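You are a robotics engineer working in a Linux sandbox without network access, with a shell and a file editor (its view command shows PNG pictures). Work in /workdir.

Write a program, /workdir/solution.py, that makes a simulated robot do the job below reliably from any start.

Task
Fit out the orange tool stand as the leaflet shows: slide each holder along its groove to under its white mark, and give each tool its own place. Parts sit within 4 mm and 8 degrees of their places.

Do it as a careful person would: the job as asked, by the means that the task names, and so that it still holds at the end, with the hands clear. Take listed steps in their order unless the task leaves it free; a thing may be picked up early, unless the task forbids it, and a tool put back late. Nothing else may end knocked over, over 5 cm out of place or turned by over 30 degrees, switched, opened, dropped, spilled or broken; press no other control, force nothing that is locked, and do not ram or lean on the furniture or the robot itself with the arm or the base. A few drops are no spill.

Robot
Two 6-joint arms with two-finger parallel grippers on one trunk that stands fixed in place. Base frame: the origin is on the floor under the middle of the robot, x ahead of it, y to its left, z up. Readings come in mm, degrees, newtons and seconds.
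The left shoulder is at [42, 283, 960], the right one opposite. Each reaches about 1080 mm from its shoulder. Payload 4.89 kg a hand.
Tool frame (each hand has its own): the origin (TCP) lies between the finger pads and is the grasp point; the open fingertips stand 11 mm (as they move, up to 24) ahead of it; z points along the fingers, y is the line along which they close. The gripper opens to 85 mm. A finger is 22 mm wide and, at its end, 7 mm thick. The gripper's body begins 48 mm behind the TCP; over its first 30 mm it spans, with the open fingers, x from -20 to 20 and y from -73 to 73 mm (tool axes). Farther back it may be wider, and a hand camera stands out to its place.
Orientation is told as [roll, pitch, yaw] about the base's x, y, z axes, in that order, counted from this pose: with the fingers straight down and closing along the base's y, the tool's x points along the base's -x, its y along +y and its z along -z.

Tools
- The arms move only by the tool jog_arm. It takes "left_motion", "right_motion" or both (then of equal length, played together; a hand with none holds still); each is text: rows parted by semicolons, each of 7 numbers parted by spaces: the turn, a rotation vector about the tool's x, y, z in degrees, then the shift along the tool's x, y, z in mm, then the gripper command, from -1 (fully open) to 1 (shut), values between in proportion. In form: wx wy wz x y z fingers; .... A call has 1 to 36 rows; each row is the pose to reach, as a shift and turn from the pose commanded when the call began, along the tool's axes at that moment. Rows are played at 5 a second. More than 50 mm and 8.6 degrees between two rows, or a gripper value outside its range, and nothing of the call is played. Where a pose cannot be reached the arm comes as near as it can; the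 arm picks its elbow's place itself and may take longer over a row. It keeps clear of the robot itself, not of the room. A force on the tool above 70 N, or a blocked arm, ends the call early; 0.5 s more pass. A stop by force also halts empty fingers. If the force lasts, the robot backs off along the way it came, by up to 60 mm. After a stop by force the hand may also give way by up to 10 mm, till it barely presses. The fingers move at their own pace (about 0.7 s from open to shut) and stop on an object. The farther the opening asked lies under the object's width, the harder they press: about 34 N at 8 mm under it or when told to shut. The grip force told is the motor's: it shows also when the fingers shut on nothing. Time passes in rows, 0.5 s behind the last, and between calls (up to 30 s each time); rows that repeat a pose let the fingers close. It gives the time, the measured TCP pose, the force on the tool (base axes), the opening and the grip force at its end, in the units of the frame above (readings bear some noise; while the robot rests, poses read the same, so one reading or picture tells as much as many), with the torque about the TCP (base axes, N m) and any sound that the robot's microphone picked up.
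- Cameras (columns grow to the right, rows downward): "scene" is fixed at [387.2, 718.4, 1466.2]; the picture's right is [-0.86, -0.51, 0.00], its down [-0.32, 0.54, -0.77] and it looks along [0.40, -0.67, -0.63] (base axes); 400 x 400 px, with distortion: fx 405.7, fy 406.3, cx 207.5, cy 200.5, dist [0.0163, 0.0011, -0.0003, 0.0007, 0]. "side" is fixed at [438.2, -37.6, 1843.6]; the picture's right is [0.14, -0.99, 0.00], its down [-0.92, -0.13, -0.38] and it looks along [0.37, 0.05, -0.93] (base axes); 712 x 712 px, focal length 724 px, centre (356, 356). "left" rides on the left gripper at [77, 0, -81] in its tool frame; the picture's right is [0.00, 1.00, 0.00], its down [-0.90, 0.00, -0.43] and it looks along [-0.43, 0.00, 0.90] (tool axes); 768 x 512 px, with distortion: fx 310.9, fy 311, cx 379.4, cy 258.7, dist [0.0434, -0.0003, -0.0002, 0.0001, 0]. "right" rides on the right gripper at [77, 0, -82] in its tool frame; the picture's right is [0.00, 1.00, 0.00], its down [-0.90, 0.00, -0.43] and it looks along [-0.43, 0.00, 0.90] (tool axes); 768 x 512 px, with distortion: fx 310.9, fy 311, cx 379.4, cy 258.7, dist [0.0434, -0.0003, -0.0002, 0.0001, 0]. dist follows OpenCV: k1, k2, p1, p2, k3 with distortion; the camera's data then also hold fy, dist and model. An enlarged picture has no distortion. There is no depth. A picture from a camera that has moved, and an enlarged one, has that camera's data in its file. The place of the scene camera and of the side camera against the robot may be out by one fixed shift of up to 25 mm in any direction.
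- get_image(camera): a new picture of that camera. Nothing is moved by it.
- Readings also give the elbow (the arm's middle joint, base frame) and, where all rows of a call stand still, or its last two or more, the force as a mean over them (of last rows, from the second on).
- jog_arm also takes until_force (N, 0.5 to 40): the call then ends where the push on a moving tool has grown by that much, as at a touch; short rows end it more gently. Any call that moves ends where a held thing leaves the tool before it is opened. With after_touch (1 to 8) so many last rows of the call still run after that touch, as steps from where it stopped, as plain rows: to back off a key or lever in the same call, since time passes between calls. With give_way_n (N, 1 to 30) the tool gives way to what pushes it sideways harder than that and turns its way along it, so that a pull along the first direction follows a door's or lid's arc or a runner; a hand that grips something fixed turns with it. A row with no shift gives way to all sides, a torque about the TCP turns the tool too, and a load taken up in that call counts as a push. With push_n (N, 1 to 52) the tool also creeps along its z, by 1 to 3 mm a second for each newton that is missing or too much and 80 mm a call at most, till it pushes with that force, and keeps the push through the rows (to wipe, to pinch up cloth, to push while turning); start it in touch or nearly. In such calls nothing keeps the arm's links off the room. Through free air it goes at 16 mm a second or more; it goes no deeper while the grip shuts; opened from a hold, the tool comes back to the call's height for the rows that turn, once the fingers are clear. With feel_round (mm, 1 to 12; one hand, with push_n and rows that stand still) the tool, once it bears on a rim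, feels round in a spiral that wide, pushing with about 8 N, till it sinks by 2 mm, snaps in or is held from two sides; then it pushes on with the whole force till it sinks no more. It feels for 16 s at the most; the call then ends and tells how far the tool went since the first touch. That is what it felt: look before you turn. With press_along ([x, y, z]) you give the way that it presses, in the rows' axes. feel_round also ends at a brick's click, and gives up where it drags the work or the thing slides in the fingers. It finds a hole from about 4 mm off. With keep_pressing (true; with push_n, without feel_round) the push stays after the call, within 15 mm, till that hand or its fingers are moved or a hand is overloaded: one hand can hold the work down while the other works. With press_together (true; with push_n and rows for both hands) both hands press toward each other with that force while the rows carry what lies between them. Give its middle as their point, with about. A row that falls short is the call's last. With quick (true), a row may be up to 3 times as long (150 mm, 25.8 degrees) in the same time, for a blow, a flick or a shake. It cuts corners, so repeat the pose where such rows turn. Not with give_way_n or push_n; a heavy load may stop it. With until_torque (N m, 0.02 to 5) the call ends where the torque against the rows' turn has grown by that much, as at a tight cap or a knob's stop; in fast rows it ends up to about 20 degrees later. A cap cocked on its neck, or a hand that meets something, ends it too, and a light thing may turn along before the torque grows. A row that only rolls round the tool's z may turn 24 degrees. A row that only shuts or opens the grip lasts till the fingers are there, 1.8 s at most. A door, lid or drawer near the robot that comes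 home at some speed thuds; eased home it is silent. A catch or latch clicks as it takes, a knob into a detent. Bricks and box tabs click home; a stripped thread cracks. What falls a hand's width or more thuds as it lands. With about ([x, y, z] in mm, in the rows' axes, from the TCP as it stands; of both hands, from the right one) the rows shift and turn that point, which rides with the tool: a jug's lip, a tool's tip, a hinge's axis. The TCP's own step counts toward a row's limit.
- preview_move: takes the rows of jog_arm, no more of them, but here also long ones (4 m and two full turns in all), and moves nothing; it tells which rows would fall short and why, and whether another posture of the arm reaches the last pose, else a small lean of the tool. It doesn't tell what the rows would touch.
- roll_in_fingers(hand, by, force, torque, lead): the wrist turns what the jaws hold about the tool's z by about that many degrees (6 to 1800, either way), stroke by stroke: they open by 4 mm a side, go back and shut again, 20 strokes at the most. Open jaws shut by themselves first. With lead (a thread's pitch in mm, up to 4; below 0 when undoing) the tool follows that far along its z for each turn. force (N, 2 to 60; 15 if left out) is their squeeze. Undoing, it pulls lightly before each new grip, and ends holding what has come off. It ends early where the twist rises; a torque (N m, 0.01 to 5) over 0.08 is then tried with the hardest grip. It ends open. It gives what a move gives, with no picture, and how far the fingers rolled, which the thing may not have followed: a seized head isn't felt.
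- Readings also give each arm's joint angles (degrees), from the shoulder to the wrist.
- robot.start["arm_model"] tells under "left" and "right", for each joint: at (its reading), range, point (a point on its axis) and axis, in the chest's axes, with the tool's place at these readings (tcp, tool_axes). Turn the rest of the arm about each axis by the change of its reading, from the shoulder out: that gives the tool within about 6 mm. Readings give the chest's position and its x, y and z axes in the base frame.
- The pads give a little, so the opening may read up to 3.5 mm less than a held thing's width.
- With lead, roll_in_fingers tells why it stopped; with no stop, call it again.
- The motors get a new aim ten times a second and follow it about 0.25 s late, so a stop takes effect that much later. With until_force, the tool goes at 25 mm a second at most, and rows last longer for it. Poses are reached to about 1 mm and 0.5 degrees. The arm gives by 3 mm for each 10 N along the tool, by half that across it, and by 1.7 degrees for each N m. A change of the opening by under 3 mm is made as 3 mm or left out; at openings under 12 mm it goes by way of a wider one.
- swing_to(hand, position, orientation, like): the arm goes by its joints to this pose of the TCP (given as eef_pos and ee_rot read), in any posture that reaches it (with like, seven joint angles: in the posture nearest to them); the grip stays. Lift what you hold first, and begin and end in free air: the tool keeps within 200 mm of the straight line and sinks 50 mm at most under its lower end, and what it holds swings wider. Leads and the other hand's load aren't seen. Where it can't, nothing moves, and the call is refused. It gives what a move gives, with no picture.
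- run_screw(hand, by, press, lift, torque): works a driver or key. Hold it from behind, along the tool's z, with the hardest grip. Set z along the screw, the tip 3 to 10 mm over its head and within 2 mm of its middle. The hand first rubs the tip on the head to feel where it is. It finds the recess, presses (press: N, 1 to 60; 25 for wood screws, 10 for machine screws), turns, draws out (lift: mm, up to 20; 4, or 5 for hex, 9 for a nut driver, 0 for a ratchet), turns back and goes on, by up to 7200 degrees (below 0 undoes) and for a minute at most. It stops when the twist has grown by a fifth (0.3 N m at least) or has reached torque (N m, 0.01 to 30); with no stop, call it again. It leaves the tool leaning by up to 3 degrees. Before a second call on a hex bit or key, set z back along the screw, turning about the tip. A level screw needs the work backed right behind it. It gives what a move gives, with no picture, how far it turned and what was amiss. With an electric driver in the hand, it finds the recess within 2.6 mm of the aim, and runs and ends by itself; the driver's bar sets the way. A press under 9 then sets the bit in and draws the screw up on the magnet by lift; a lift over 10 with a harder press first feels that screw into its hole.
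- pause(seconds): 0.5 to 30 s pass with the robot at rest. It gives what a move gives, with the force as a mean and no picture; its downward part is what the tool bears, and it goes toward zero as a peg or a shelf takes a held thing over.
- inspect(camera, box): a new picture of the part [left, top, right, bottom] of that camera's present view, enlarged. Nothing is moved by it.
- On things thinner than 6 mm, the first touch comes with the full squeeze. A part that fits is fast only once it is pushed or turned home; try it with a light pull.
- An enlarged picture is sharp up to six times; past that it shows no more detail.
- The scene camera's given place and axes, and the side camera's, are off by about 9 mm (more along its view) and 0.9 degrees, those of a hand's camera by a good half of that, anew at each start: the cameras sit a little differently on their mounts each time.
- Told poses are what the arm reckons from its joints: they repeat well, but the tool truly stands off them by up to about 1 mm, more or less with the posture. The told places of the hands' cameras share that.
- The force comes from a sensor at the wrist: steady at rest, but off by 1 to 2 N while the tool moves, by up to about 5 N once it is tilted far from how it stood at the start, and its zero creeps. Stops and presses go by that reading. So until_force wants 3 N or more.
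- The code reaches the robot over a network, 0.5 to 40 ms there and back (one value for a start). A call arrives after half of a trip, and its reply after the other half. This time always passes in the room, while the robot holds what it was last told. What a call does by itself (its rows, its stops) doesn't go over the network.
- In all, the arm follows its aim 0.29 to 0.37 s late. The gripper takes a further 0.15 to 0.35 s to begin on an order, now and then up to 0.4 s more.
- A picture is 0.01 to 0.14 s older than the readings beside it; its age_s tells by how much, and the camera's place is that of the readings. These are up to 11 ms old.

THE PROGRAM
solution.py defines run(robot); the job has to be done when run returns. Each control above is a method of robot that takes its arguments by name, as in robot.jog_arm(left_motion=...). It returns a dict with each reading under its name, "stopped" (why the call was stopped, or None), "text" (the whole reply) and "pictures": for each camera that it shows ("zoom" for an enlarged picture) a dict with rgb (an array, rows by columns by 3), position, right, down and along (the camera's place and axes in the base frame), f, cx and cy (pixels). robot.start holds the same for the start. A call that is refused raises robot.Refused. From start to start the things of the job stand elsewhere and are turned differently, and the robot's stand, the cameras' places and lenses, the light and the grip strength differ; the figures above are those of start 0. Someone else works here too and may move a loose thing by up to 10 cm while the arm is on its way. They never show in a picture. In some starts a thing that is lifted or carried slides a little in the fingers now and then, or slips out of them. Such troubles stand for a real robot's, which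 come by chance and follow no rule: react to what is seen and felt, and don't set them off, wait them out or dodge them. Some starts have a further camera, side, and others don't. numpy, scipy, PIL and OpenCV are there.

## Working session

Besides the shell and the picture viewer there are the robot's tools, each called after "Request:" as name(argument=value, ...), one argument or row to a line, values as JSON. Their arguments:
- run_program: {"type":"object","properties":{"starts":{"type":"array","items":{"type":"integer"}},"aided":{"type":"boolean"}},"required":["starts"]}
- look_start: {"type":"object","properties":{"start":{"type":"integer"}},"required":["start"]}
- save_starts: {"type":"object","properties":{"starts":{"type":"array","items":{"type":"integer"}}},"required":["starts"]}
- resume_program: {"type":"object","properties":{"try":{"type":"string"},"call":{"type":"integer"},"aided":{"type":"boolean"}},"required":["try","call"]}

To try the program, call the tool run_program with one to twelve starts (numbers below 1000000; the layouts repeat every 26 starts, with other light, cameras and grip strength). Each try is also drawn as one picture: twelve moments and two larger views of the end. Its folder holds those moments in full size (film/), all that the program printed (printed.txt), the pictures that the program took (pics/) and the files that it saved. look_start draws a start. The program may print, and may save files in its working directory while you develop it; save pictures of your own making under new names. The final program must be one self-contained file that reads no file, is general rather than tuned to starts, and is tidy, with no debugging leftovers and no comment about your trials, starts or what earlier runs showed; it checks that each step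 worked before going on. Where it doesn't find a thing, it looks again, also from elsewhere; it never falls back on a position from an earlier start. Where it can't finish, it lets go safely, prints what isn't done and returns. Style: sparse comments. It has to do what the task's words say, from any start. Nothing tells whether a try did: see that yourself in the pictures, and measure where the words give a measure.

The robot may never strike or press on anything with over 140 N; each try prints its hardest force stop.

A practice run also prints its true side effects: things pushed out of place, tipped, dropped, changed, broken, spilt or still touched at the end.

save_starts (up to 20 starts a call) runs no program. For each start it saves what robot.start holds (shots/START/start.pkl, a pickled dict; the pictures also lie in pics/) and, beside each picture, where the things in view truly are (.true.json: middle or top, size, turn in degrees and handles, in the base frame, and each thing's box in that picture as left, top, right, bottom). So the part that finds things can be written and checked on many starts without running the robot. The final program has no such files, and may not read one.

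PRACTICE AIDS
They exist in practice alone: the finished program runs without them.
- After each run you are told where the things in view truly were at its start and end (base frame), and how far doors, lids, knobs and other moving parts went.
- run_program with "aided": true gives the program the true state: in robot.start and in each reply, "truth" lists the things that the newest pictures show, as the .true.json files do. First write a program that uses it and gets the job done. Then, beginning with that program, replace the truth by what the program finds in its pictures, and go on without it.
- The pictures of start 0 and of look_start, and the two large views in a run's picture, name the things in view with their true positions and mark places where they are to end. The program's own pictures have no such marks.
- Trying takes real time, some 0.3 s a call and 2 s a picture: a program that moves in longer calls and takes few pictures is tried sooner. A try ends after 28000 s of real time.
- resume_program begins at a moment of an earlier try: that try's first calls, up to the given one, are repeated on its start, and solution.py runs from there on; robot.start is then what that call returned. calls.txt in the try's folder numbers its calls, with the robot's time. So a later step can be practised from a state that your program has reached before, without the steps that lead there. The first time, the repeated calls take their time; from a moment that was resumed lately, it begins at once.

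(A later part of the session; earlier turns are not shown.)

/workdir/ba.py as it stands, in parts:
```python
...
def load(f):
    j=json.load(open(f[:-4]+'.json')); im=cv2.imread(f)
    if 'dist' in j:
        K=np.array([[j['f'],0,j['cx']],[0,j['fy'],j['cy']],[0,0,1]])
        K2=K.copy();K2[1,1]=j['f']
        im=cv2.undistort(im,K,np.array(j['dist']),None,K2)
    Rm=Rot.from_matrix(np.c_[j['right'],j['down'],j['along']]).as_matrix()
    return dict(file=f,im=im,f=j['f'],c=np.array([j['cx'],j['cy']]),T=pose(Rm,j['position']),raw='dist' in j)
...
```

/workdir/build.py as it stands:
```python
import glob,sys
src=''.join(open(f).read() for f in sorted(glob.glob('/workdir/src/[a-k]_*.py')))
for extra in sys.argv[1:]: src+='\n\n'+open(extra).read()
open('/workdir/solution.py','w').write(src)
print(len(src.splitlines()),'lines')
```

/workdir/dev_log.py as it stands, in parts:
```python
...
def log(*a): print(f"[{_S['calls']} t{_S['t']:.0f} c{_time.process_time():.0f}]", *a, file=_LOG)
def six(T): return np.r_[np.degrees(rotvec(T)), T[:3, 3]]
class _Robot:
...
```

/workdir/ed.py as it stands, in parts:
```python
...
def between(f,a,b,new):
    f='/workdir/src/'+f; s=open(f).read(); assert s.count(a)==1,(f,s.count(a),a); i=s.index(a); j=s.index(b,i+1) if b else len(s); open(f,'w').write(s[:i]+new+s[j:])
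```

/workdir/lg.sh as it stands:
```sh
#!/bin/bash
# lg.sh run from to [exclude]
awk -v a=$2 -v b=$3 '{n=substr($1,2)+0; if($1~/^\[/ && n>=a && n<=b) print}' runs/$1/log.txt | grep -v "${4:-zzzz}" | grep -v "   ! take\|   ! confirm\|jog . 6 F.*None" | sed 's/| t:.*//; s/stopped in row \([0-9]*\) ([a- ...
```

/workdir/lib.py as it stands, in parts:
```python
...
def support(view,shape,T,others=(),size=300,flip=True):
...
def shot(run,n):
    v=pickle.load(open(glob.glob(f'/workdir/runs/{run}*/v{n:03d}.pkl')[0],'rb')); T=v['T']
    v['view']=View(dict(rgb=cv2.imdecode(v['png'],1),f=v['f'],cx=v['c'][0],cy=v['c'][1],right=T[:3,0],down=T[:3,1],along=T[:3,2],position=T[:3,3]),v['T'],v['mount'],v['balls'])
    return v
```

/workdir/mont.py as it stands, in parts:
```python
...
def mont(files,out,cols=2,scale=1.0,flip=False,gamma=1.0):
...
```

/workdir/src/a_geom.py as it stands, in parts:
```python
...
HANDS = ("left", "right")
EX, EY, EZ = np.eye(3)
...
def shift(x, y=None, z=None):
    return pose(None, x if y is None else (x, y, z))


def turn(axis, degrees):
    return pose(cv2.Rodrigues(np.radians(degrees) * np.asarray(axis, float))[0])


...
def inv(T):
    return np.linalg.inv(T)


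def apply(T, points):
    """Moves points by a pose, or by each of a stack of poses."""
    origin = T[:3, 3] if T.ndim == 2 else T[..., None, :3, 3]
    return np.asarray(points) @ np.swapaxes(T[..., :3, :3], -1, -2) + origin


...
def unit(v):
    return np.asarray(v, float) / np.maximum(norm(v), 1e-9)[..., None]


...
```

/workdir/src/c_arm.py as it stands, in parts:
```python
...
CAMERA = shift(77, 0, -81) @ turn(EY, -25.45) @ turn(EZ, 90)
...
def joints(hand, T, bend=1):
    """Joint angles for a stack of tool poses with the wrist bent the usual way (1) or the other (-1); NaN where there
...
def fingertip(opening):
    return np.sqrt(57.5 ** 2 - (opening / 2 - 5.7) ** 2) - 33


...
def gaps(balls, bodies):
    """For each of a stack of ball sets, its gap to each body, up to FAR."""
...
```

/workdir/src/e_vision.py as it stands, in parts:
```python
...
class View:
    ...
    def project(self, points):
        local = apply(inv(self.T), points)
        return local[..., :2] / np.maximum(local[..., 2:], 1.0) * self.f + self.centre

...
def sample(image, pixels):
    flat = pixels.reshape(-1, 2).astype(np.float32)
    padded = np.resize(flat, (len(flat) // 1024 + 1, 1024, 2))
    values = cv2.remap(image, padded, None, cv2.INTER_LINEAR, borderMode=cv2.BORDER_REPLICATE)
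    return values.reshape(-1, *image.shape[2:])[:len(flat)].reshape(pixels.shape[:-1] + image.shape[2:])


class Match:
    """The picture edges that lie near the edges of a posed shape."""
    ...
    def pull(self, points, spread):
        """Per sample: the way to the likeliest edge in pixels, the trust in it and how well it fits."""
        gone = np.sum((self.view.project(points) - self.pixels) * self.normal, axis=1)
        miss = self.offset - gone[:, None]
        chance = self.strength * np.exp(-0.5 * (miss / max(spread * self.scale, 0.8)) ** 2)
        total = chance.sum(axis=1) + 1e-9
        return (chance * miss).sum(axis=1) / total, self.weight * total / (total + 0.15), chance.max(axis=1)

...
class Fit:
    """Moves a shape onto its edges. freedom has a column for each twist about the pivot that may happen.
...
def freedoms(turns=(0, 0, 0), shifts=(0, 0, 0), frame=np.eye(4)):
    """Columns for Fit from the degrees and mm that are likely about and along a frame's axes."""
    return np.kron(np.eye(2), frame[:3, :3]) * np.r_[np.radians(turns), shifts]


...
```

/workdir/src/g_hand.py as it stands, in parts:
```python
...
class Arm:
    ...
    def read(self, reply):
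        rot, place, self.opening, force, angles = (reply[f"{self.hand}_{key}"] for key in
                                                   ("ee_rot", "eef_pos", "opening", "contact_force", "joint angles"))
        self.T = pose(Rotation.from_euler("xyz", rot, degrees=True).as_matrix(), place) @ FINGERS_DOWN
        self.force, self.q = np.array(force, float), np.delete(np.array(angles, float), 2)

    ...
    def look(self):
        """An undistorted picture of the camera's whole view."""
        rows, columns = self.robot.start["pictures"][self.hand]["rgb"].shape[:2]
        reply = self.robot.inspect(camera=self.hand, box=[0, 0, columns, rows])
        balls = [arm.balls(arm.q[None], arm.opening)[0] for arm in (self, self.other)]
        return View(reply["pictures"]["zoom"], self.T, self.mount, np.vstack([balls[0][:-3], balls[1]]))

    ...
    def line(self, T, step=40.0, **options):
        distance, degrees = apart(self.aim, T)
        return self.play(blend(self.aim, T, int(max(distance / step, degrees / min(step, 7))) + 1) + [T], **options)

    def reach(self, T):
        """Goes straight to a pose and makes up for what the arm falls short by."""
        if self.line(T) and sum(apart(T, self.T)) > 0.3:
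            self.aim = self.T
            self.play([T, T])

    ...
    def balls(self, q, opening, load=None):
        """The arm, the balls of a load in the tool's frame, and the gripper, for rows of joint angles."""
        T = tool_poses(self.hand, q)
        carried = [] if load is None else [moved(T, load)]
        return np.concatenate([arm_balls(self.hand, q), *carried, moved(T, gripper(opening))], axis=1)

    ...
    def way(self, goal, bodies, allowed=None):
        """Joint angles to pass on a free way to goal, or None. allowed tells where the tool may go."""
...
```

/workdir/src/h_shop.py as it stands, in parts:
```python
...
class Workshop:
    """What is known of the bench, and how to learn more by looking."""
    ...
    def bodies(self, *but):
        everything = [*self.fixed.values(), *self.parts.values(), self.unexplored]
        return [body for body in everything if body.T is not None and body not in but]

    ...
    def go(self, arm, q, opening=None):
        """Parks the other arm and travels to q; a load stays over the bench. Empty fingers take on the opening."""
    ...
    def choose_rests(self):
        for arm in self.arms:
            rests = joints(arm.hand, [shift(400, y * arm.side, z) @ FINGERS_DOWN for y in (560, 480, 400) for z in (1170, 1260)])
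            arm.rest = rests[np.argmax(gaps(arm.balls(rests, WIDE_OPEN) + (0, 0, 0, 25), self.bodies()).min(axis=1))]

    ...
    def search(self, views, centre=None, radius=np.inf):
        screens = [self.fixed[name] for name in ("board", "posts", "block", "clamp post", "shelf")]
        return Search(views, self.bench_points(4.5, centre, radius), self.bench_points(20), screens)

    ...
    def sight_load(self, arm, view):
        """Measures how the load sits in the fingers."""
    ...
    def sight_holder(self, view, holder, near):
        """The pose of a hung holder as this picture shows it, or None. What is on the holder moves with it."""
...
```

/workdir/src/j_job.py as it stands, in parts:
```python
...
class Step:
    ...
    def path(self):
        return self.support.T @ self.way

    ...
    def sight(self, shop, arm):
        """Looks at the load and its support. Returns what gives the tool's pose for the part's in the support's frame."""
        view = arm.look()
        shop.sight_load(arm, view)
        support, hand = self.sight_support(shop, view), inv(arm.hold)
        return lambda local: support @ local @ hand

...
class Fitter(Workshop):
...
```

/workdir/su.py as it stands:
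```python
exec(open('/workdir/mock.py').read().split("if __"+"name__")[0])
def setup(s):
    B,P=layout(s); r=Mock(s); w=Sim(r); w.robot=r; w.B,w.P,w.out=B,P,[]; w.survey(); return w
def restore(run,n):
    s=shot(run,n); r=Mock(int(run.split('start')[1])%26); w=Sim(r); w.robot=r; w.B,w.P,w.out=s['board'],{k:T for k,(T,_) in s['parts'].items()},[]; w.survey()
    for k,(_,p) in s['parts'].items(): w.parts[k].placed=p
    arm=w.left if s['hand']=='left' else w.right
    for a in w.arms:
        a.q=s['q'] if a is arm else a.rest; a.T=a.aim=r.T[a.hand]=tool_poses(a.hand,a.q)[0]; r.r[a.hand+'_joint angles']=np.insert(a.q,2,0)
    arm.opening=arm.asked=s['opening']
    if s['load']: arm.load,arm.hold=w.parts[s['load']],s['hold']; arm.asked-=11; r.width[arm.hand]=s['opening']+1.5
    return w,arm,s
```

```bash
cd /workdir && cat dev_x.py; cat ed.py; sed -n 408,418p runs/025_start9/calls.txt | cut -c1-160; ./lg.sh 025_start20 298 348 "board"; ./lg.sh 025_start25 142 153
```

```text
import pickle
def run(robot):
    arm=Arm(robot,'right',np.random.default_rng(0)); out=open('log.txt','w',buffering=1)
    def preview(qs):
        P=inv(arm.T)@tool_poses('right',qs)
        return robot.preview_move(right_motion=';'.join(' '.join(f'{v:.3f}' for v in (*np.degrees(rotvec(s)),*s[:3,3],-1)) for s in P))['text']
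    q=np.array([12.89,51.79,84.11,21.98,137.9,82.33]); print(arm.unbend(q),arm.q,file=out)
    print(preview(np.linspace(q,[5,49.78,88.93,20.41,145,87.91],12)),file=out)
    for q4 in range(-40,261,60):
        for q6 in (-135,-90,-45,0,45,90,135):
            q=np.array([30,15,85,q4,105,q6.__float__()])
            ok=arm.unbend(q)
            if not ok or np.abs(arm.q-q).max()>3: print(q4,q6,'no',arm.q,file=out); continue
            print(q4,q6,preview(np.array([np.r_[q[:4],a,q6] for a in range(108,172,2)])).replace('\n',' ')[:260],file=out)
def sub(f,a,b):
    f='/workdir/src/'+f; s=open(f).read(); assert s.count(a)==1,(f,s.count(a),a[:80]); open(f,'w').write(s.replace(a,b))
def between(f,a,b,new):
    f='/workdir/src/'+f; s=open(f).read(); assert s.count(a)==1,(f,s.count(a),a); i=s.index(a); j=s.index(b,i+1) if b else len(s); open(f,'w').write(s[:i]+new+s[j:])
408 890.3 s jog_arm
409 892.0 s jog_arm
410 892.0 s inspect
411 898.5 s jog_arm
412 898.5 s inspect
413 898.6 s inspect
414 901.5 s jog_arm
415 901.5 s inspect
416 902.5 s inspect
417 903.1 s inspect
418 903.7 s inspect
[298 look 62 l
[298 holder beech rack 0.9 1 0.82 best 0.82/155
[298 check green tool [-0.08 0.16 3.44] [3.45 0.6 ] 0.77/79
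[298 DO red tool
[298 take red tool left cost 3.6 w 24.6 z [-0. -0. -1.] x [1. 0.03 -0. ]
[302 look 63 l
[302 find red tool 0.36
[302 confirm red tool [0.16 -0.05 0. 0.03 -0.17 -0.07] 0.71
[309 grasped left 24.9 [0.2 -0.1 -1.3]
[309 held 24.9 [0.2 -0.1 -1.3]
[309 bring
[311 at z [0.87 -0.5 0.02] x [0.03 -0. -1. ]
[312 look 64 l
[312 hold [-2.47 -2.35 0.51 -1.32 -0.7 2.36] 2 0.80 best 0.80/128
[312 holder beech rack 0.4 1 0.77 best 0.77/82
[315 jog l 3 F [0.5 1.4 1.4] op 24.9 stop 5
[317 look 65 l
[317 hold [-0.65 -0.98 0.02 -0.6 -0.19 1.28] 2 0.76 best 0.76/129
[317 holder beech rack 0.5 1 0.73 best 0.73/109
[320 jog l 3 F [1.1 1.1 1.5] op 24.9 stop 5
[322 look 66 l
[322 hold [0.11 0.05 -0.01 0.15 0.06 -0.18] 2 0.76 best 0.76/129
[322 holder beech rack 0.5 1 0.75 best 0.75/109
[325 jog l 3 F [0.9 0.3 2.2] op 24.9 stop 5
[327 look 67 l
[327 hold [0.01 0.7 -0.05 0.42 -0.04 -0.89] 2 0.76 best 0.77/130
[327 holder beech rack 0.5 1 0.74 best 0.74/110
[330 jog l 3 F [0.7 1.3 1.2] op 24.9 stop 6
[332 look 68 l
[332 hold [-0.1 0.1 -0.01 0.07 -0.03 -0.11] 2 0.77 best 0.77/130
[332 holder beech rack 0.5 1 0.74 best 0.74/101
[335 jog l 3 F [1.9 1. 0.7] op 24.9 stop 5
[337 look 69 l
[337 hold [0.17 -0.87 0.12 -0.65 0.08 1.1 ] 2 0.77 best 0.77/132
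[337 holder beech rack 0.5 1 0.73 best 0.73/103
[340 jog l 3 F [1.1 1.2 2.1] op 24.9 stop 5
[341 ! do the red tool does not go in
[342 look 70 l
[342 hold [-0.01 0.02 -0. 0.09 -0.01 -0.09] 2 0.76 best 0.76/132
[342 set_down
[344 look 71 l
[344 hold [1.29 2.98 -0.58 1.37 0.39 -3.42] 2 0.83 best 0.83/129
[345 jog l 5 F [-0.2 -0.1 -0.9] op 24.9 None
[346 jog l 3 F [0.6 0.2 -0.2] op 24.9 stop 13
[346 let_go red tool [-214.21 274.72 11.61]
[348 put red tool [666.85 329.97 749.81] [-32.05 94.16 74.84 -214.26 274.03 10.65]
[348 DO red tool
[348 take red tool left cost 4.7 w 24.6 z [-0.19 -0.46 -0.87] x [0.33 0.8 -0.5 ]
[142 look 36 r
[142 board [-0.23 0.15 0.21] 0.70/807
[142 holder walnut rack -1.2 1 0.93 best 0.93/154
[142 check walnut rack [-0. -1.19 -0. ] [1.19 0. ] 0.93/154
[142 DO gold centre
[142 take gold centre right cost 5.5 w 24.8 z [0.39 0.01 -0.92] x [0.92 -0.09 0.38]
[144 swing [-10.25 56.59 0. 50.73 99.58 16. 88.82] [-0.05 0.01 0. -0.03 -0.08 -0.1 0.08] None
[147 look 37 r
[147 find gold centre 0.74
[147 confirm gold centre [0.02 0.03 -0.04 0.09 -0.29 0.15] 0.88
[152 ! grasp the fingers missed the gold centre
[152 ! do the fingers missed the gold centre
[152 DO gold centre
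[152 take gold centre right cost 6.1 w 24.8 z [0.42 0.03 -0.91] x [-0.91 0.08 -0.41]
```

```bash
cd /workdir && cat > t35.py <<'E'
exec(open('/workdir/su.py').read())
run='025_start20'
ims=[]
for i in (64,66,71):
    s=shot(run,i); v=s['view']; n=shot(run,i+1); sh=SHAPES['red tool']
    T=s['T']@n['hold']
    im=(255*(v.rgb[...,::-1]/255.)**0.7).astype(np.uint8).copy()
    ims.append(cv2.resize(im[::-1,::-1],(600,400)))
    ims.append(support(v,sh,T,size=600))
    print(six(n['hold']), apply(n['hold'],[(0,0,-60),(0,0,74)]))
mont([cv2.copyMakeBorder(i[:400],0,max(0,400-i.shape[0]),0,600-i.shape[1],0) for i in ims],'/tmp/m.png',2)
E
python3 t35.py; grep -n "take gold" -A12 runs/025_start25/log.txt | head -14; sed -n 146,153p runs/025_start25/calls.txt | cut -c1-200
```

```text
[-25.68 -89.78  25.49  33.82   0.51  23.91] [[ 93.76   1.1   26.36]
 [-40.12  -0.21  20.89]]
[-26.36 -90.59  25.78  32.97   0.62  25.55] [[ 92.87   1.24  28.96]
 [-40.91  -0.14  21.34]]
[-24.89 -87.82  24.77  35.57   0.12  20.44] [[ 95.57   0.14  20.79]
 [-38.43   0.09  20.02]]
164:[142 t344 c73]  take gold centre right cost 5.5 w 24.8 z [ 0.39  0.01 -0.92] x [ 0.92 -0.09  0.38]
165-[144 t368 c73]    swing [-10.25  56.59   0.    50.73  99.58  16.    88.82] [-0.05  0.01  0.   -0.03 -0.08 -0.1   0.08] None
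166-[147 t374 c73]    look 37 r
167-[147 t374 c74]    find gold centre 0.74
168-[147 t374 c74]   confirm gold centre [ 0.02  0.03 -0.04  0.09 -0.29  0.15] 0.88
169-[151 t381 c74]    jog r 6 F [-0.6 -1.3 -0.2] op 39.5 None
170-[152 t383 c74]   ! grasp the fingers missed the gold centre
171-[152 t383 c74]   ! take the fingers missed the gold centre
172-[152 t383 c74]   ! do the fingers missed the gold centre
173-[152 t383 c74] DO gold centre
174:[152 t383 c78]  take gold centre right cost 6.1 w 24.8 z [ 0.42  0.03 -0.91] x [-0.91  0.08 -0.41]
175-[155 t394 c78]    look 38 r
176-[155 t394 c78]    find gold centre 0.63
177-[155 t394 c78]   confirm gold centre [ 0.03 -0.03 -0.02  0.01  0.16 -0.28] 0.77
146 373.8 s jog_arm
147 373.9 s inspect
148 375.9 s jog_arm
149 377.1 s jog_arm
150 378.2 s jog_arm
151 380.9 s jog_arm
152 382.8 s jog_arm
153 391.5 s jog_arm
```

View /tmp/m.png

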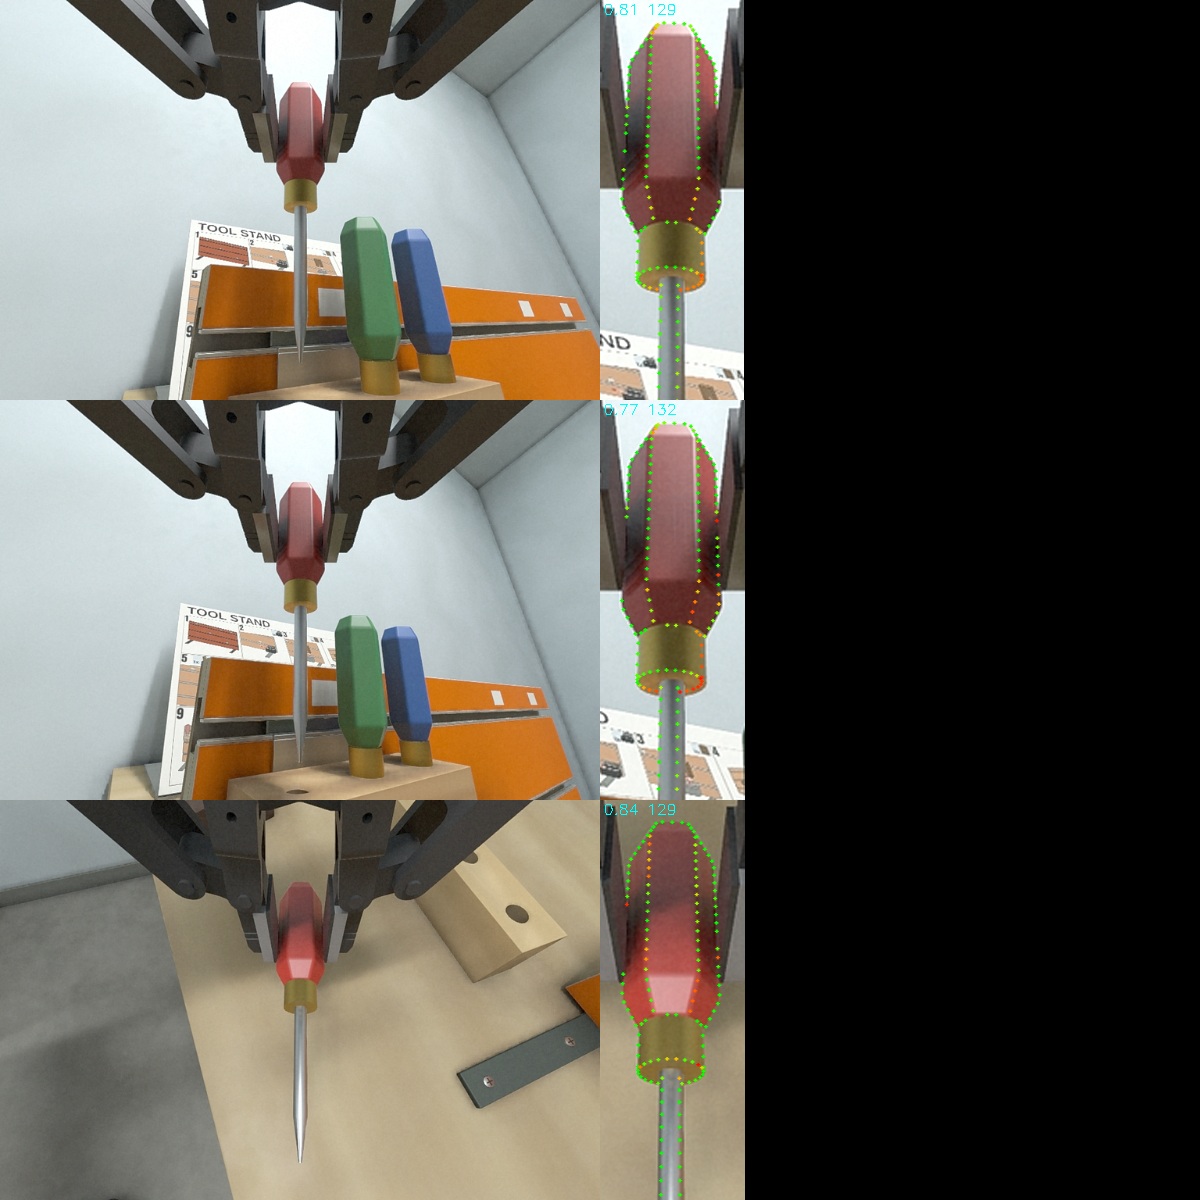

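```bash
cd /workdir && cat > t37.py <<'E'
exec(open('/workdir/su.py').read())
import re
_init=Match.__init__
def init(self,view,shape,T,others,reach):
    _init(self,view,shape,T,others,reach)
    if len(self.index)==0: return
    eye=apply(inv(T),view.T[:3,3]); m,n=(x[self.index] for x in shape.normals)
    rim=(np.sum((eye-self.points)*m,1)>0)^(np.sum((eye-self.points)*n,1)>0)
    out=view.project(apply(T,self.points+(m+n)))-self.pixels
    self.rim=rim*np.sign(np.sum(out*self.normal,1))
    a,b=(sample(view.tone,self.pixels[:,None]+(self.offset+k)[...,None]*self.normal[:,None])[...,0] for k in (-2.5,2.5))
    self.dark=(b-a)/60
Match.__init__=init
MODE=dict(m=0,s=0.6)
def equations(self,T,centre,spread):
    points, camera = apply(T, self.points), self.view.T
    miss, trust, _ = self.pull(points, spread)
    local = apply(inv(camera), points)
    slope = np.c_[self.normal, -np.sum(self.normal * local[:, :2], axis=1) / local[:, 2]]
    slope = slope * (self.view.f / local[:, 2:]) @ camera[:3, :3].T
    J = np.c_[np.cross(points - centre, slope), slope]
    trust = trust / (1 + (0.3 * self.scale) ** 2)
    H,g=J.T @ (J * trust[:, None]), J.T @ (trust * miss)
    if MODE['m']:
        gone = np.sum((self.view.project(points) - self.pixels) * self.normal, axis=1)
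        k=np.argmax(self.strength*np.exp(-0.5*((self.offset-gone[:,None])/max(spread*self.scale,0.8))**2),axis=1)
        dark=self.dark[np.arange(len(k)),k]
        O=np.transpose({1:[self.rim],2:[dark],3:[self.rim,dark]}[MODE['m']])
        B=J.T@(O*trust[:,None]); C=np.linalg.inv(O.T@(O*trust[:,None])+np.eye(O.shape[1])/MODE['s']**2)
        H,g=H-B@C@B.T,g-B@C@O.T@(trust*miss); MODE['b']=C@O.T@(trust*miss)
    return H,g
Match.equations=equations
for run in sys.argv[1:]:
    N=len(glob.glob(f'runs/{run}/v*.pkl')); w=None; first=None
    for n in range(10,N):
        s=pickle.load(open(f'runs/{run}/v{n:03d}.pkl','rb'))
        if not s['load'] or not re.search('tool|centre',s['load']): first=None; continue
        if w is None: w,_,_=restore(run,n)
        s=shot(run,n); v=s['view']
        for k,(T,p) in s['parts'].items(): w.parts[k].T,w.parts[k].placed=T,p
        for b in w.fixed.values(): b.T=s['board']
        arm=w.left if s['hand']=='left' else w.right; part=w.parts[s['load']]
        if first is None: first=s['hold']
        arm.T,arm.opening,arm.load=s['T'],s['opening'],part; arm.pick=type('P',(),dict(width=20))
        tip=np.array([0,0,part.shape.low[2]]); out=[]
        for m in 0,1,2,3:
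            MODE['m']=m; MODE['b']=0; arm.hold=first; Workshop.sight_load(w,arm,v)
            out.append((apply(arm.hold,tip)-apply(first,tip)).round(1)); 
            if m==2: out.append(np.round(MODE['b'],1))
        print(run,n,s['load'][:5],*out,flush=True)
E
python3 t37.py 025_start20 025_start9 025_start25 023_start13 023_start18
```

```text
025_start20 42 gold  [ 1.1  1.1 -2. ] [ 0.5  1.1 -1.1] [ 1.   1.2 -1.9] [-0.3] [ 0.5  1.1 -1. ]
025_start20 45 black [ 1.5  0.5 -1.6] [ 1.9  0.8 -0.5] [ 2.1  0.7 -1.2] [-0.] [ 2.1  0.8 -0.4]
025_start20 48 silve [ 0.6  0.5 -1.2] [ 0.9  0.4 -1.9] [ 0.6  0.5 -1.2] [-0.1] [ 1.   0.4 -1.9]
025_start20 58 blue  [1.7 1.5 0. ] [1.5 1.5 0.3] [ 1.8  1.5 -0.1] [-0.1] [1.5 1.5 0.3]
025_start20 61 green [ 2.8 -0.1 -1.7] [ 3.2  0.  -2.6] [ 2.7 -0.  -1.8] [-0.1] [ 3.2  0.  -2.7]
025_start20 64 red t [-2.2  1.1  6.2] [-2.5  1.2  6.7] [-3.1  1.1  7.9] [0.2] [-1.9  1.2  4.8]
025_start20 65 red t [-1.1 -1.7  3.1] [ 0.8 -1.8 -2.8] [-0.7 -1.7  2.1] [-0.2] [ 0.8 -1.6 -2.9]
025_start20 66 red t [-1.2 -1.7  3.5] [-2.2  1.2  6.4] [-0.7 -1.6  2.2] [-0.1] [-0.9  1.2  2.5]
025_start20 67 red t [-1.1 -1.6  3.4] [-1.6  1.2  4.7] [-0.6 -1.6  2. ] [-0.2] [-1.5  1.3  4.3]
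025_start20 68 red t [-1.4  1.2  4.1] [-1.7  1.2  5. ] [-2.   1.2  5.6] [-0.1] [ 0.6 -1.5 -1.9]
025_start20 69 red t [-1.4 -1.7  4.2] [-2.5  1.3  7. ] [-0.8 -1.7  2.5] [-0.2] [-1.2  1.3  3.3]
025_start20 70 red t [-1.3 -1.6  4. ] [-1.2  1.3  3.6] [-0.4 -1.6  1.4] [-0.2] [-1.3  1.3  3.7]
025_start20 71 red t [-0.4  0.1  0.5] [ 0.3  0.1 -1.7] [-0.5  0.1  0.5] [0.4] [ 0.3  0.1 -1.8]
025_start20 73 red t [ 3.2 -0.9 -1.7] [ 3.5 -0.9 -2.3] [ 3.2 -0.9 -1.7] [0.] [ 3.5 -0.9 -2.3]
025_start9 35 gold  [ 0.  -1.2 -0.9] [-0.6 -1.1 -0. ] [ 0.  -1.1 -0.8] [-0.4] [-0.5 -1.1  0. ]
025_start9 38 black [ 0.3 -0.8 -0.8] [-0.  -0.8 -0.3] [ 0.1 -0.9 -0.6] [-0.1] [-0.2 -0.8 -0.2]
025_start9 41 silve [ 0.7  0.9 -0.3] [ 0.8  0.9 -0.4] [ 0.8  0.9 -0.3] [-0.1] [ 0.8  0.9 -0.4]
025_start9 42 silve [ 1.2  0.8 -0.9] [ 1.   0.8 -0.6] [ 1.2  0.7 -0.8] [-0.4] [ 1.1  0.7 -0.7]
025_start9 44 silve [-0.   0.8 -0.8] [ 0.3  0.6 -1.8] [-0.   0.8 -0.8] [-0.2] [ 0.4  0.6 -1.8]
025_start9 54 blue  [-0.4 -0.5  1.9] [-0.5 -0.5  2.1] [-1.3  1.5  4.6] [0.2] [-0.4 -0.5  1.7]
025_start9 57 green [-0.4  1.1  2.3] [-1.2  1.3  4.7] [-0.4  1.2  2.1] [-0.] [-1.1  1.2  4.5]
025_start9 60 red t [-1.3  1.   3.6] [-2.1  1.2  6. ] [-1.3  0.9  3.5] [-0.2] [-1.6  1.2  4.6]
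025_start25 39 gold  [-1.  -6.1  0.3] [-0.7 -6.2 -0.1] [-0.7 -6.2 -0. ] [-0.2] [-0.7 -6.2 -0.1]
025_start25 40 gold  [-0.9 -5.9 -0.2] [-0.7 -5.9 -0.6] [-0.6 -5.9 -0.3] [-0.3] [-0.6 -5.9 -0.3]
025_start25 42 gold  [ 0.6 -0.2 -1.8] [ 0.2 -0.2 -1.2] [ 0.7 -0.1 -1.8] [-0.6] [ 0.2 -0.1 -1.1]
025_start25 45 black [ 1.8  1.1 -1.8] [-0.8  1.1  0.3] [ 1.8  1.1 -1.7] [-0.2] [-0.7  1.1  0.2]
025_start25 48 silve [-0.4 -0.1  0.6] [-0.4 -0.1  0.7] [-0.4 -0.1  0.6] [0.1] [-0.5 -0.2  1. ]
025_start25 62 red t [ 2.9  0.8 -0.5] [ 3.4  0.8 -1.6] [ 2.9  0.8 -0.6] [-0.] [ 2.8  0.8 -1. ]
025_start25 65 green [-1.3  0.8  1.4] [-0.5  0.8 -0. ] [-1.3  0.9  1.5] [-0.] [-1.5  0.9  1.7]
025_start25 68 blue  [ 1.3  1.1 -2. ] [ 1.1  1.1 -1.5] [ 2.2  1.1 -3.8] [-0.1] [ 0.9  1.1 -1.1]
023_start13 41 gold  [-0.5 -0.9 -0.3] [-0.6 -0.9  1.2] [-0.4 -0.8 -0.4] [-0.5] [-0.6 -0.9  1.1]
023_start13 44 black [ 1.4 -0.1 -1.1] [ 0.7  0.  -0.1] [ 1.2 -0.2 -1. ] [-0.2] [ 2.8 -0.9  0.7]
023_start13 47 silve [ 0.7  0.5 -0.3] [ 0.7  0.4 -0.2] [ 0.8  0.5 -0.7] [-0.1] [ 1.   0.5 -1. ]
023_start13 62 blue  [-0.4  1.4  3.3] [-0.9  1.4  5.8] [-0.5 -0.4  3.9] [0.1] [-0.5 -0.4  3.9]
023_start13 65 green [-0.3  1.4  5.2] [-0.4  1.4  5.4] [-0.9  1.4  6.9] [0.2] [-0.6  1.4  6. ]
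023_start13 68 red t [ 2.5 -0.3 -0.9] [ 2.8 -0.2 -1.8] [ 2.5 -0.3 -1. ] [-0.] [ 2.8 -0.3 -1.9]
023_start18 45 gold  [ 0.3  0.4 -0.9] [-0.1  0.4 -0.2] [ 0.3  0.4 -0.8] [-0.2] [-0.1  0.4 -0.2]
023_start18 48 black [ 0.4  0.3 -0.9] [ 0.6  0.3 -1. ] [ 0.3  0.3 -0.7] [0.5] [ 0.5  0.3 -0.9]
023_start18 49 black [ 0.4  0.2 -1. ] [ 0.3  0.2 -0.8] [ 0.5  0.2 -1. ] [0.3] [ 0.2  0.2 -0.7]
023_start18 51 black [ 0.8 -0.2 -1. ] [-0.1 -0.2 -0.3] [ 0.7 -0.3 -1. ] [0.] [ 0.1 -0.3 -0.3]
023_start18 54 silve [ 0.3  0.7 -0.6] [ 3.3  0.7 -2.9] [ 0.3  0.7 -0.7] [-0.2] [ 3.2  0.6 -2.9]
023_start18 68 blue  [-0.2 -1.   1.5] [-0.1 -1.   1.6] [-0.4 -0.9  2.8] [0.1] [-0.2 -0.9  1.6]
023_start18 71 green [-1.7 -0.7  2.4] [-1.4 -0.7  2. ] [-2.  -0.7  2.9] [-0.1] [-1.4 -0.7  2. ]
023_start18 74 red t [ 2.   0.6 -2.9] [ 2.2  0.6 -3.3] [ 1.9  0.6 -2.9] [0.1] [ 2.2  0.6 -3.3]
```

```bash
cd /workdir && cat > t37.py <<'E'
exec(open('/workdir/su.py').read())
import re
for run in sys.argv[2:]:
    N=len(glob.glob(f'runs/{run}/v*.pkl')); w=None; first=None
    for n in range(10,N):
        s=pickle.load(open(f'runs/{run}/v{n:03d}.pkl','rb'))
        if not s['load'] or not re.search(sys.argv[1],s['load']): first=None; continue
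        if w is None: w,_,_=restore(run,n)
        s=shot(run,n); v=s['view']
        for k,(T,p) in s['parts'].items(): w.parts[k].T,w.parts[k].placed=T,p
        for b in w.fixed.values(): b.T=s['board']
        arm=w.left if s['hand']=='left' else w.right; part=w.parts[s['load']]
        if first is None: first=s['hold']
        arm.T,arm.opening,arm.load=s['T'],s['opening'],part; arm.pick=type('P',(),dict(width=20))
        tip=np.array([0,0,part.shape.low[2]]); out=[]
        pads=apply(inv(first),(fingertip(arm.opening)-12)*EZ)
        for fr,sp in ((1.5,6,1.5),(4,.7,4)),((.3,.6,.3),(.4,.3,.4)),((.15,.25,.15),(.2,.15,.2)),((.1,.1,.1),(.1,.1,.1)):
          f=max((Fit([v],part.shape,arm.T@first,freedoms(fr,sp,arm.T),w.bodies(part),S+(0.5,0.3),pads) for S in ((0.8,),(2.5,1))),key=lambda f:f.agreement)
          out+=[(apply(inv(arm.T)@f.T,tip)-apply(first,tip)).round(1),f'{f.agreement:.2f}']
        print(run[4:],n,s['load'][:5],*out,flush=True)
E
python3 t37.py 'tool' 025_start20 025_start9 025_start25 023_start13 023_start18;  python3 t37.py 'centre' 025_start20 025_start9 023_start18
```

```text
start20 58 blue  [1.7 1.5 0. ] 0.74 [-0.4  1.5 -1.2] 0.74 [-0.2  1.2 -0.6] 0.71 [-0.1  0.9 -0.2] 0.67
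start20 61 green [ 2.8 -0.1 -1.7] 0.74 [-0.5 -0.1 -1.2] 0.69 [-0.1  0.  -0.4] 0.66 [-0.1  0.  -0.1] 0.65
start20 64 red t [-2.2  1.1  6.2] 0.80 [-0.4  0.7  0.5] 0.73 [-0.2  0.5  0.1] 0.72 [-0.1  0.3 -0. ] 0.72
start20 65 red t [-1.1 -1.7  3.1] 0.76 [-0.3 -0.2  0.3] 0.68 [-0.2  0.   0. ] 0.73 [-0.1  0.  -0. ] 0.71
start20 66 red t [-1.2 -1.7  3.5] 0.76 [-0.3 -1.4  0.5] 0.74 [-0.2  0.1  0. ] 0.72 [-0.1  0.1 -0. ] 0.69
start20 67 red t [-2.1  1.1  6.1] 0.77 [-0.2  0.   0.3] 0.72 [-0.2  0.1  0. ] 0.71 [-0.1  0.1 -0. ] 0.70
start20 68 red t [-1.4  1.2  4.1] 0.77 [-0.3 -1.4  0.5] 0.75 [-0.2  0.1  0. ] 0.70 [-0.1  0.1 -0. ] 0.70
start20 69 red t [-1.4 -1.7  4.2] 0.75 [-0.3 -1.5  0.5] 0.75 [-0.2  0.   0. ] 0.71 [-0.1  0.1 -0. ] 0.71
start20 70 red t [-1.5  1.3  4.5] 0.76 [-0.3 -1.6  0.6] 0.75 [-0.2  0.2  0.1] 0.70 [-0.1  0.2 -0. ] 0.70
start20 71 red t [-0.4  0.1  0.5] 0.83 [-0.2  0.1 -0. ] 0.83 [-0.2  0.1 -0.1] 0.83 [-0.1  0.1 -0. ] 0.82
start20 73 red t [ 3.2 -0.9 -1.7] 0.79 [-0.3 -0.7 -0.9] 0.73 [ 0.1 -0.3 -0.1] 0.67 [ 0.  -0.2 -0. ] 0.67
start9 54 blue  [-0.4 -0.5  1.9] 0.75 [-0.2 -0.5  0.8] 0.76 [-0.2 -0.4  0.3] 0.75 [-0.1 -0.4  0. ] 0.73
start9 57 green [-0.4  1.1  2.3] 0.72 [-0.1  0.7  0.8] 0.72 [-0.1  0.5  0.2] 0.70 [-0.   0.2  0. ] 0.69
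start9 60 red t [-1.3  1.   3.6] 0.76 [-0.4  0.7  0.7] 0.75 [-0.3  0.5  0.1] 0.73 [-0.1  0.3 -0. ] 0.70
start25 62 red t [ 2.9  0.8 -0.5] 0.72 [0.6 0.5 0.1] 0.68 [0.4 0.3 0.2] 0.65 [0.1 0.1 0.1] 0.63
start25 65 green [-1.3  0.8  1.4] 0.69 [-0.8  0.6  0.4] 0.68 [-0.5  0.5  0.2] 0.67 [-0.2  0.3  0. ] 0.65
start25 68 blue  [ 1.3  1.1 -2. ] 0.76 [ 0.6  1.1 -0.7] 0.75 [ 0.3  1.  -0.2] 0.74 [ 0.1  0.8 -0. ] 0.72
start13 62 blue  [-0.4  1.4  3.3] 0.77 [-0.1  1.2  1.3] 0.76 [0.  0.9 0.3] 0.76 [0.  0.1 0.1] 0.73
start13 65 green [-0.3  1.4  5.2] 0.74 [0.1 1.4 1.2] 0.60 [0.1 1.  0.3] 0.57 [0.1 0.7 0.1] 0.54
start13 68 red t [ 2.5 -0.3 -0.9] 0.73 [-0.6 -0.1 -0.8] 0.68 [-0.3 -0.  -0.5] 0.68 [-0.1 -0.  -0.1] 0.66
start18 68 blue  [-0.2 -1.   1.5] 0.81 [ 0.  -0.9  0.6] 0.79 [ 0.1 -0.7  0.2] 0.79 [ 0.  -0.5  0.1] 0.78
start18 71 green [-2.5 -0.7  3.9] 0.74 [-0.6 -0.5  0.4] 0.72 [-0.2 -0.1 -0.1] 0.69 [-0.1 -0.1 -0. ] 0.68
start18 74 red t [ 2.   0.6 -2.9] 0.80 [-1.5  0.3 -2.3] 0.73 [-0.7  0.2 -1. ] 0.61 [-0.1  0.1 -0. ] 0.55
start20 42 gold  [ 1.1  1.1 -2. ] 0.83 [ 0.5  0.9 -0.9] 0.79 [ 0.1  0.6 -0.4] 0.74 [-0.1  0.4 -0.1] 0.69
start20 45 black [ 2.3  0.8 -1.3] 0.84 [ 0.   0.1 -0.3] 0.80 [-0.   0.  -0.1] 0.79 [-0.  0. -0.] 0.79
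start20 48 silve [ 0.6  0.5 -1.2] 0.78 [ 0.4  0.3 -0.4] 0.75 [ 0.2  0.2 -0.1] 0.73 [ 0.   0.2 -0. ] 0.71
start9 35 gold  [ 0.  -1.2 -0.9] 0.82 [-0.2 -1.  -0.5] 0.79 [-0.3 -0.6 -0.3] 0.74 [-0.2 -0.3 -0.1] 0.69
start9 38 black [ 0.3 -0.8 -0.8] 0.86 [-0.1 -0.1 -0.3] 0.85 [-0.   0.  -0.1] 0.85 [-0.  0. -0.] 0.84
start9 41 silve [ 0.7  0.9 -0.3] 0.85 [ 0.3  0.5 -0.1] 0.65 [ 0.1  0.5 -0.1] 0.61 [ 0.   0.4 -0. ] 0.58
start9 42 silve [ 1.2  0.8 -0.9] 0.82 [ 0.4  0.4 -0.3] 0.61 [ 0.1  0.4 -0. ] 0.61 [ 0.   0.3 -0. ] 0.60
start9 44 silve [ 0.   0.7 -1.1] 0.69 [-0.1  0.6 -0.3] 0.68 [-0.1  0.4 -0.1] 0.66 [-0.1  0.3 -0.1] 0.65
start18 45 gold  [ 0.3  0.4 -0.9] 0.89 [ 0.1  0.3 -0.4] 0.88 [-0.   0.2 -0.2] 0.87 [-0.1  0.2 -0.1] 0.86
start18 48 black [ 0.4  0.3 -0.9] 0.83 [ 0.2  0.2 -0.4] 0.82 [-0.   0.1 -0.3] 0.81 [-0.1  0.  -0.2] 0.77
start18 49 black [ 0.4  0.2 -1. ] 0.75 [ 0.2  0.  -0.4] 0.74 [-0.  -0.  -0.3] 0.73 [-0.1 -0.  -0.2] 0.69
start18 51 black [ 0.8 -0.2 -1. ] 0.85 [ 0.   0.  -0.1] 0.84 [ 0.   0.1 -0. ] 0.84 [0. 0. 0.] 0.84
start18 54 silve [ 0.3  0.7 -0.6] 0.77 [0.3 0.6 0. ] 0.74 [0.2 0.4 0.1] 0.72 [0.1 0.3 0. ] 0.69
```

```bash
cd /workdir && cat > /tmp/e.py <<'E'
import sys; sys.path.insert(0,'/workdir')
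from ed import *
between('j_job.py','''        for x, y in (0, 0), (0, 0), (2, 0), (-2, 0), (0, 2), (0, -2):''','''                arm.line(tool(shift(0, 0, 4) @ self.place), 5''','''        for along, across in (0, 0), (-4.5, 0), (4.5, 0), (0, 2), (-8, 0), (8, 0), (0, -2):
            tool = self.sight(shop, arm)
            ray = unit(-apply(inv(self.support.T) @ tool(self.way[0]), CAMERA[:3, 3])[:2] + self.place[:2, 3])
            x, y = along * ray + across * ray[::-1] * (1, -1)
            arm.reach(tool(shift(x, y, self.depth + 6) @ self.place))
            if arm.line(tool(shift(x, y, self.depth - 8) @ self.place), 1.5, until_force=3):
''')
E
python3 /tmp/e.py
cat > dev_resume.py <<'E'
def resumed(robot, run, n):
    s = _pickle.load(open(f'/workdir/runs/{run}/v{n:03d}.pkl', 'rb'))
    robot = _Robot(robot); robot.start = dict(robot.start); robot.start['pictures'] = {h: dict(rgb=np.zeros((512, 768, 3))) for h in HANDS}
    w = Fitter(robot)
    for b in w.fixed.values(): b.T = s['board']
    for k, (T, p) in s['parts'].items(): w.parts[k].T, w.parts[k].placed = T, p
    for m in range(n, 0, -1):
        t = _pickle.load(open(f'/workdir/runs/{run}/v{m:03d}.pkl', 'rb')); arm = w.arms[HANDS.index(t['hand'])]
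        if np.allclose(arm.mount, np.eye(4)): arm.mount[:] = t['mount']
    w.choose_rests()
    for a in w.arms: a.asked = a.opening
    return w
E
cat > dev_x.py <<'E'
def run(robot):
    w = resumed(robot, '025_start9', 83); arm = w.right; rack = w.parts['walnut rack']; st = w.step_of[rack]; robot = arm.robot; q0 = arm.q
    def watch(n):
        w.go(arm, q0, 85)
        for _ in range(n):
            v = arm.look(); T = w.sight_holder(v, rack, rack.middle); out = []
            for c in rack.contents if T is not None else ():
                f = Fit([v], c.shape, T @ w.step_of[c].place, freedoms((3, 3, 0), (1, 1, 0.7)), w.bodies(c), pivot=np.array([0, 0, 40.]))
                out.append(np.degrees((inv(T) @ f.T)[:2, 2]).round(1))
            log('   tilt', *out); robot.pause(seconds=1)
    watch(3)
    for force, seconds in (4, 2), (10, 3):
        tool = rack.T @ shift(-45.6 - fingertip(0) - 8, 0, 14) @ turn(EY, 110) @ turn(EZ, 180)
        qs = [joints('right', tool @ turn(EZ, a) @ shift(0, 0, -30))[0] for a in (0, 90, 180, -90)]
        k = next(i for i, q in enumerate(qs) if not np.isnan(q[0]) and gaps(arm.balls(q[None], 0), w.bodies()).min() > 8); tool = tool @ turn(EZ, (0, 90, 180, -90)[k]); log(qs, k)
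        w.go(arm, qs[k], 0); arm.line(tool); arm.line(tool @ shift(0, 0, 20), 1.5, until_force=force)
        for _ in range(seconds): log('F', robot.pause(seconds=1)['right_contact_force'])
        arm.line(tool, 2); arm.line(tool @ shift(0, 0, -30)); watch(4)
    log('end')
E
python3 build.py dev_log.py dev_resume.py dev_x.py
```

```text
2275 lines
```

Request:
resume_program(
  try="025_start9",
  call=414,
)

```text
start 9: the program ran to its end; ended at 950 s after 40 calls; force stops 0; side effects: none; picture: runs/026_start9/film.png
truly, at the start (base frame, mm): beech tool rack middle [756.0, 267.0, 766.0], turned 78.0 degrees; walnut centre rack middle [690.0, 393.0, 766.0], turned 166.0 degrees; slatwall peg middle [799.0, -20.0, 763.0], turned -109.0 degrees; slatwall peg middle [763.0, -128.0, 763.0], turned -113.0 degrees; black slatwall pocket middle [653.0, -225.0, 766.0], turned 163.0 degrees; red bradawl middle [713.0, 51.0, 751.0], turned -90.0 degrees; green scriber middle [703.0, 154.0, 751.0], turned -84.0 degrees; blue file middle [702.0, 99.0, 751.0], turned -91.0 degrees; silver cone centre middle [954.0, 86.0, 780.0], turned -6.0 degrees; black cup centre middle [689.0, 267.0, 779.0], turned -77.0 degrees; gold ring centre middle [953.0, 407.0, 777.0], turned 65.0 degrees; small sanding disc middle [783.0, -365.0, 795.0], turned -90.0 degrees; yellow tape roll middle [665.0, -360.0, 752.0], turned -43.0 degrees; small cork block middle [850.0, -296.0, 754.0], turned 28.0 degrees
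truly, at the end (base frame, mm): beech tool rack middle [859.0, 162.0, 933.0], turned -90.0 degrees; walnut centre rack middle [859.0, 51.0, 855.0], turned -90.0 degrees; slatwall peg middle [850.0, -178.0, 933.0], turned -90.0 degrees; slatwall peg middle [850.0, -74.0, 933.0], turned -90.0 degrees; black slatwall pocket middle [859.0, -125.0, 777.0], turned -90.0 degrees; red bradawl middle [848.0, 200.0, 936.0], turned 89.0 degrees; green scriber middle [850.0, 163.0, 929.0], turned 89.0 degrees; blue file middle [850.0, 125.0, 924.0], turned 99.0 degrees; silver cone centre middle [849.0, 89.0, 857.0], turned 131.0 degrees; black cup centre middle [850.0, 51.0, 857.0], turned 135.0 degrees; gold ring centre middle [850.0, 13.0, 855.0], turned -10.0 degrees; small sanding disc middle [866.0, -74.0, 916.0], turned -97.0 degrees; yellow tape roll middle [858.0, -178.0, 903.0], turned 88.0 degrees; small cork block middle [858.0, -125.0, 789.0], turned -90.0 degrees; leaflet middle [1187.0, 0.0, 1003.0], turned -90.0 degrees
```

```bash
cd /workdir; grep -v "board\|look" runs/026_start9/log.txt | cut -c1-200
```

```text
[2 t903 c2]   holder walnut rack 17.1 14 0.50 best 0.81/156
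[2 t903 c2]    tilt [-3.6 -2.1] [ 0.6 -0.9] [3.  1.9]
[4 t905 c2]   holder walnut rack 22.5 1 0.75 best 0.75/158
[4 t905 c2]    tilt [-3.5 -0. ] [-2.2  0.1] [3.  2.1]
[6 t907 c2]   holder walnut rack 22.7 1 0.83 best 0.83/146
[6 t907 c2]    tilt [-1.6  0.1] [-2.3  0.6] [3.6 2.2]
[7 t908 c2] [array([  33.33,   64.66,   76.81,  209.61,  121.35, -168.2 ]), array([ 33.33,  64.66,  76.81, 209.61, 121.35, -78.2 ]), array([ 33.33,  64.66,  76.81, 209.61, 121.35,  11.8 ]), array([ 33
[10 t914 c2]    jog r 4 F [-2.8  0.4 -0.8] op 0.0 stopped in row 6 (right hand): the force on the tool changed by as muc
[11 t915 c2] F [-2.9, 0.4, -0.8]
[12 t916 c2] F [-2.7, 0.2, -0.9]
[16 t922 c2]   holder walnut rack 16.6 14 0.63 best 0.85/154
[16 t922 c2]    tilt [-0.2 -0.1] [ 0.2 -0. ] [-0.4  0. ]
[18 t923 c2]   holder walnut rack 16.6 1 0.84 best 0.84/149
[18 t923 c2]    tilt [-0.3 -0.2] [ 0.3 -0.2] [-0.5  0.3]
[20 t925 c2]   holder walnut rack 16.6 1 0.84 best 0.84/149
[20 t925 c3]    tilt [-0.3 -0.1] [ 0.3 -0.3] [-0.4  0.1]
[22 t927 c3]   holder walnut rack 16.6 1 0.85 best 0.85/148
[22 t927 c3]    tilt [-0.3 -0. ] [ 0.3 -0.1] [-0.6  0.1]
[23 t928 c3] [array([  32.89,   64.31,   77.73,  210.27,  120.94, -168.39]), array([ 32.89,  64.31,  77.73, 210.27, 120.94, -78.39]), array([ 32.89,  64.31,  77.73, 210.27, 120.94,  11.61]), array([ 3
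[26 t934 c3]    jog r 10 F [-2.5  0.5  0.5] op 0.0 stopped in row 10 (right hand): the force on the tool changed by as mu
[27 t936 c3] F [-2.7, 0.4, 0.4]
[28 t937 c3] F [-2.6, 0.3, 0.4]
[29 t939 c3] F [-2.9, 0.4, 0.2]
[33 t944 c3]   holder walnut rack 16.7 1 0.85 best 0.85/147
[33 t944 c3]    tilt [-0.3 -0.2] [ 0.3 -0.1] [-0.3  0.3]
[35 t945 c3]   holder walnut rack 16.7 1 0.85 best 0.85/148
[35 t945 c3]    tilt [-0.3 -0.2] [ 0.2 -0.2] [-1.  -0.4]
[37 t947 c3]   holder walnut rack 16.7 1 0.85 best 0.85/147
[37 t947 c3]    tilt [-0.3 -0.2] [ 0.2 -0.1] [-0.5  0.1]
[39 t949 c3]   holder walnut rack 16.7 1 0.86 best 0.86/147
[39 t949 c3]    tilt [-0.3 -0.3] [ 0.2 -0.1] [-0.6 -0. ]
[40 t950 c3] end
```

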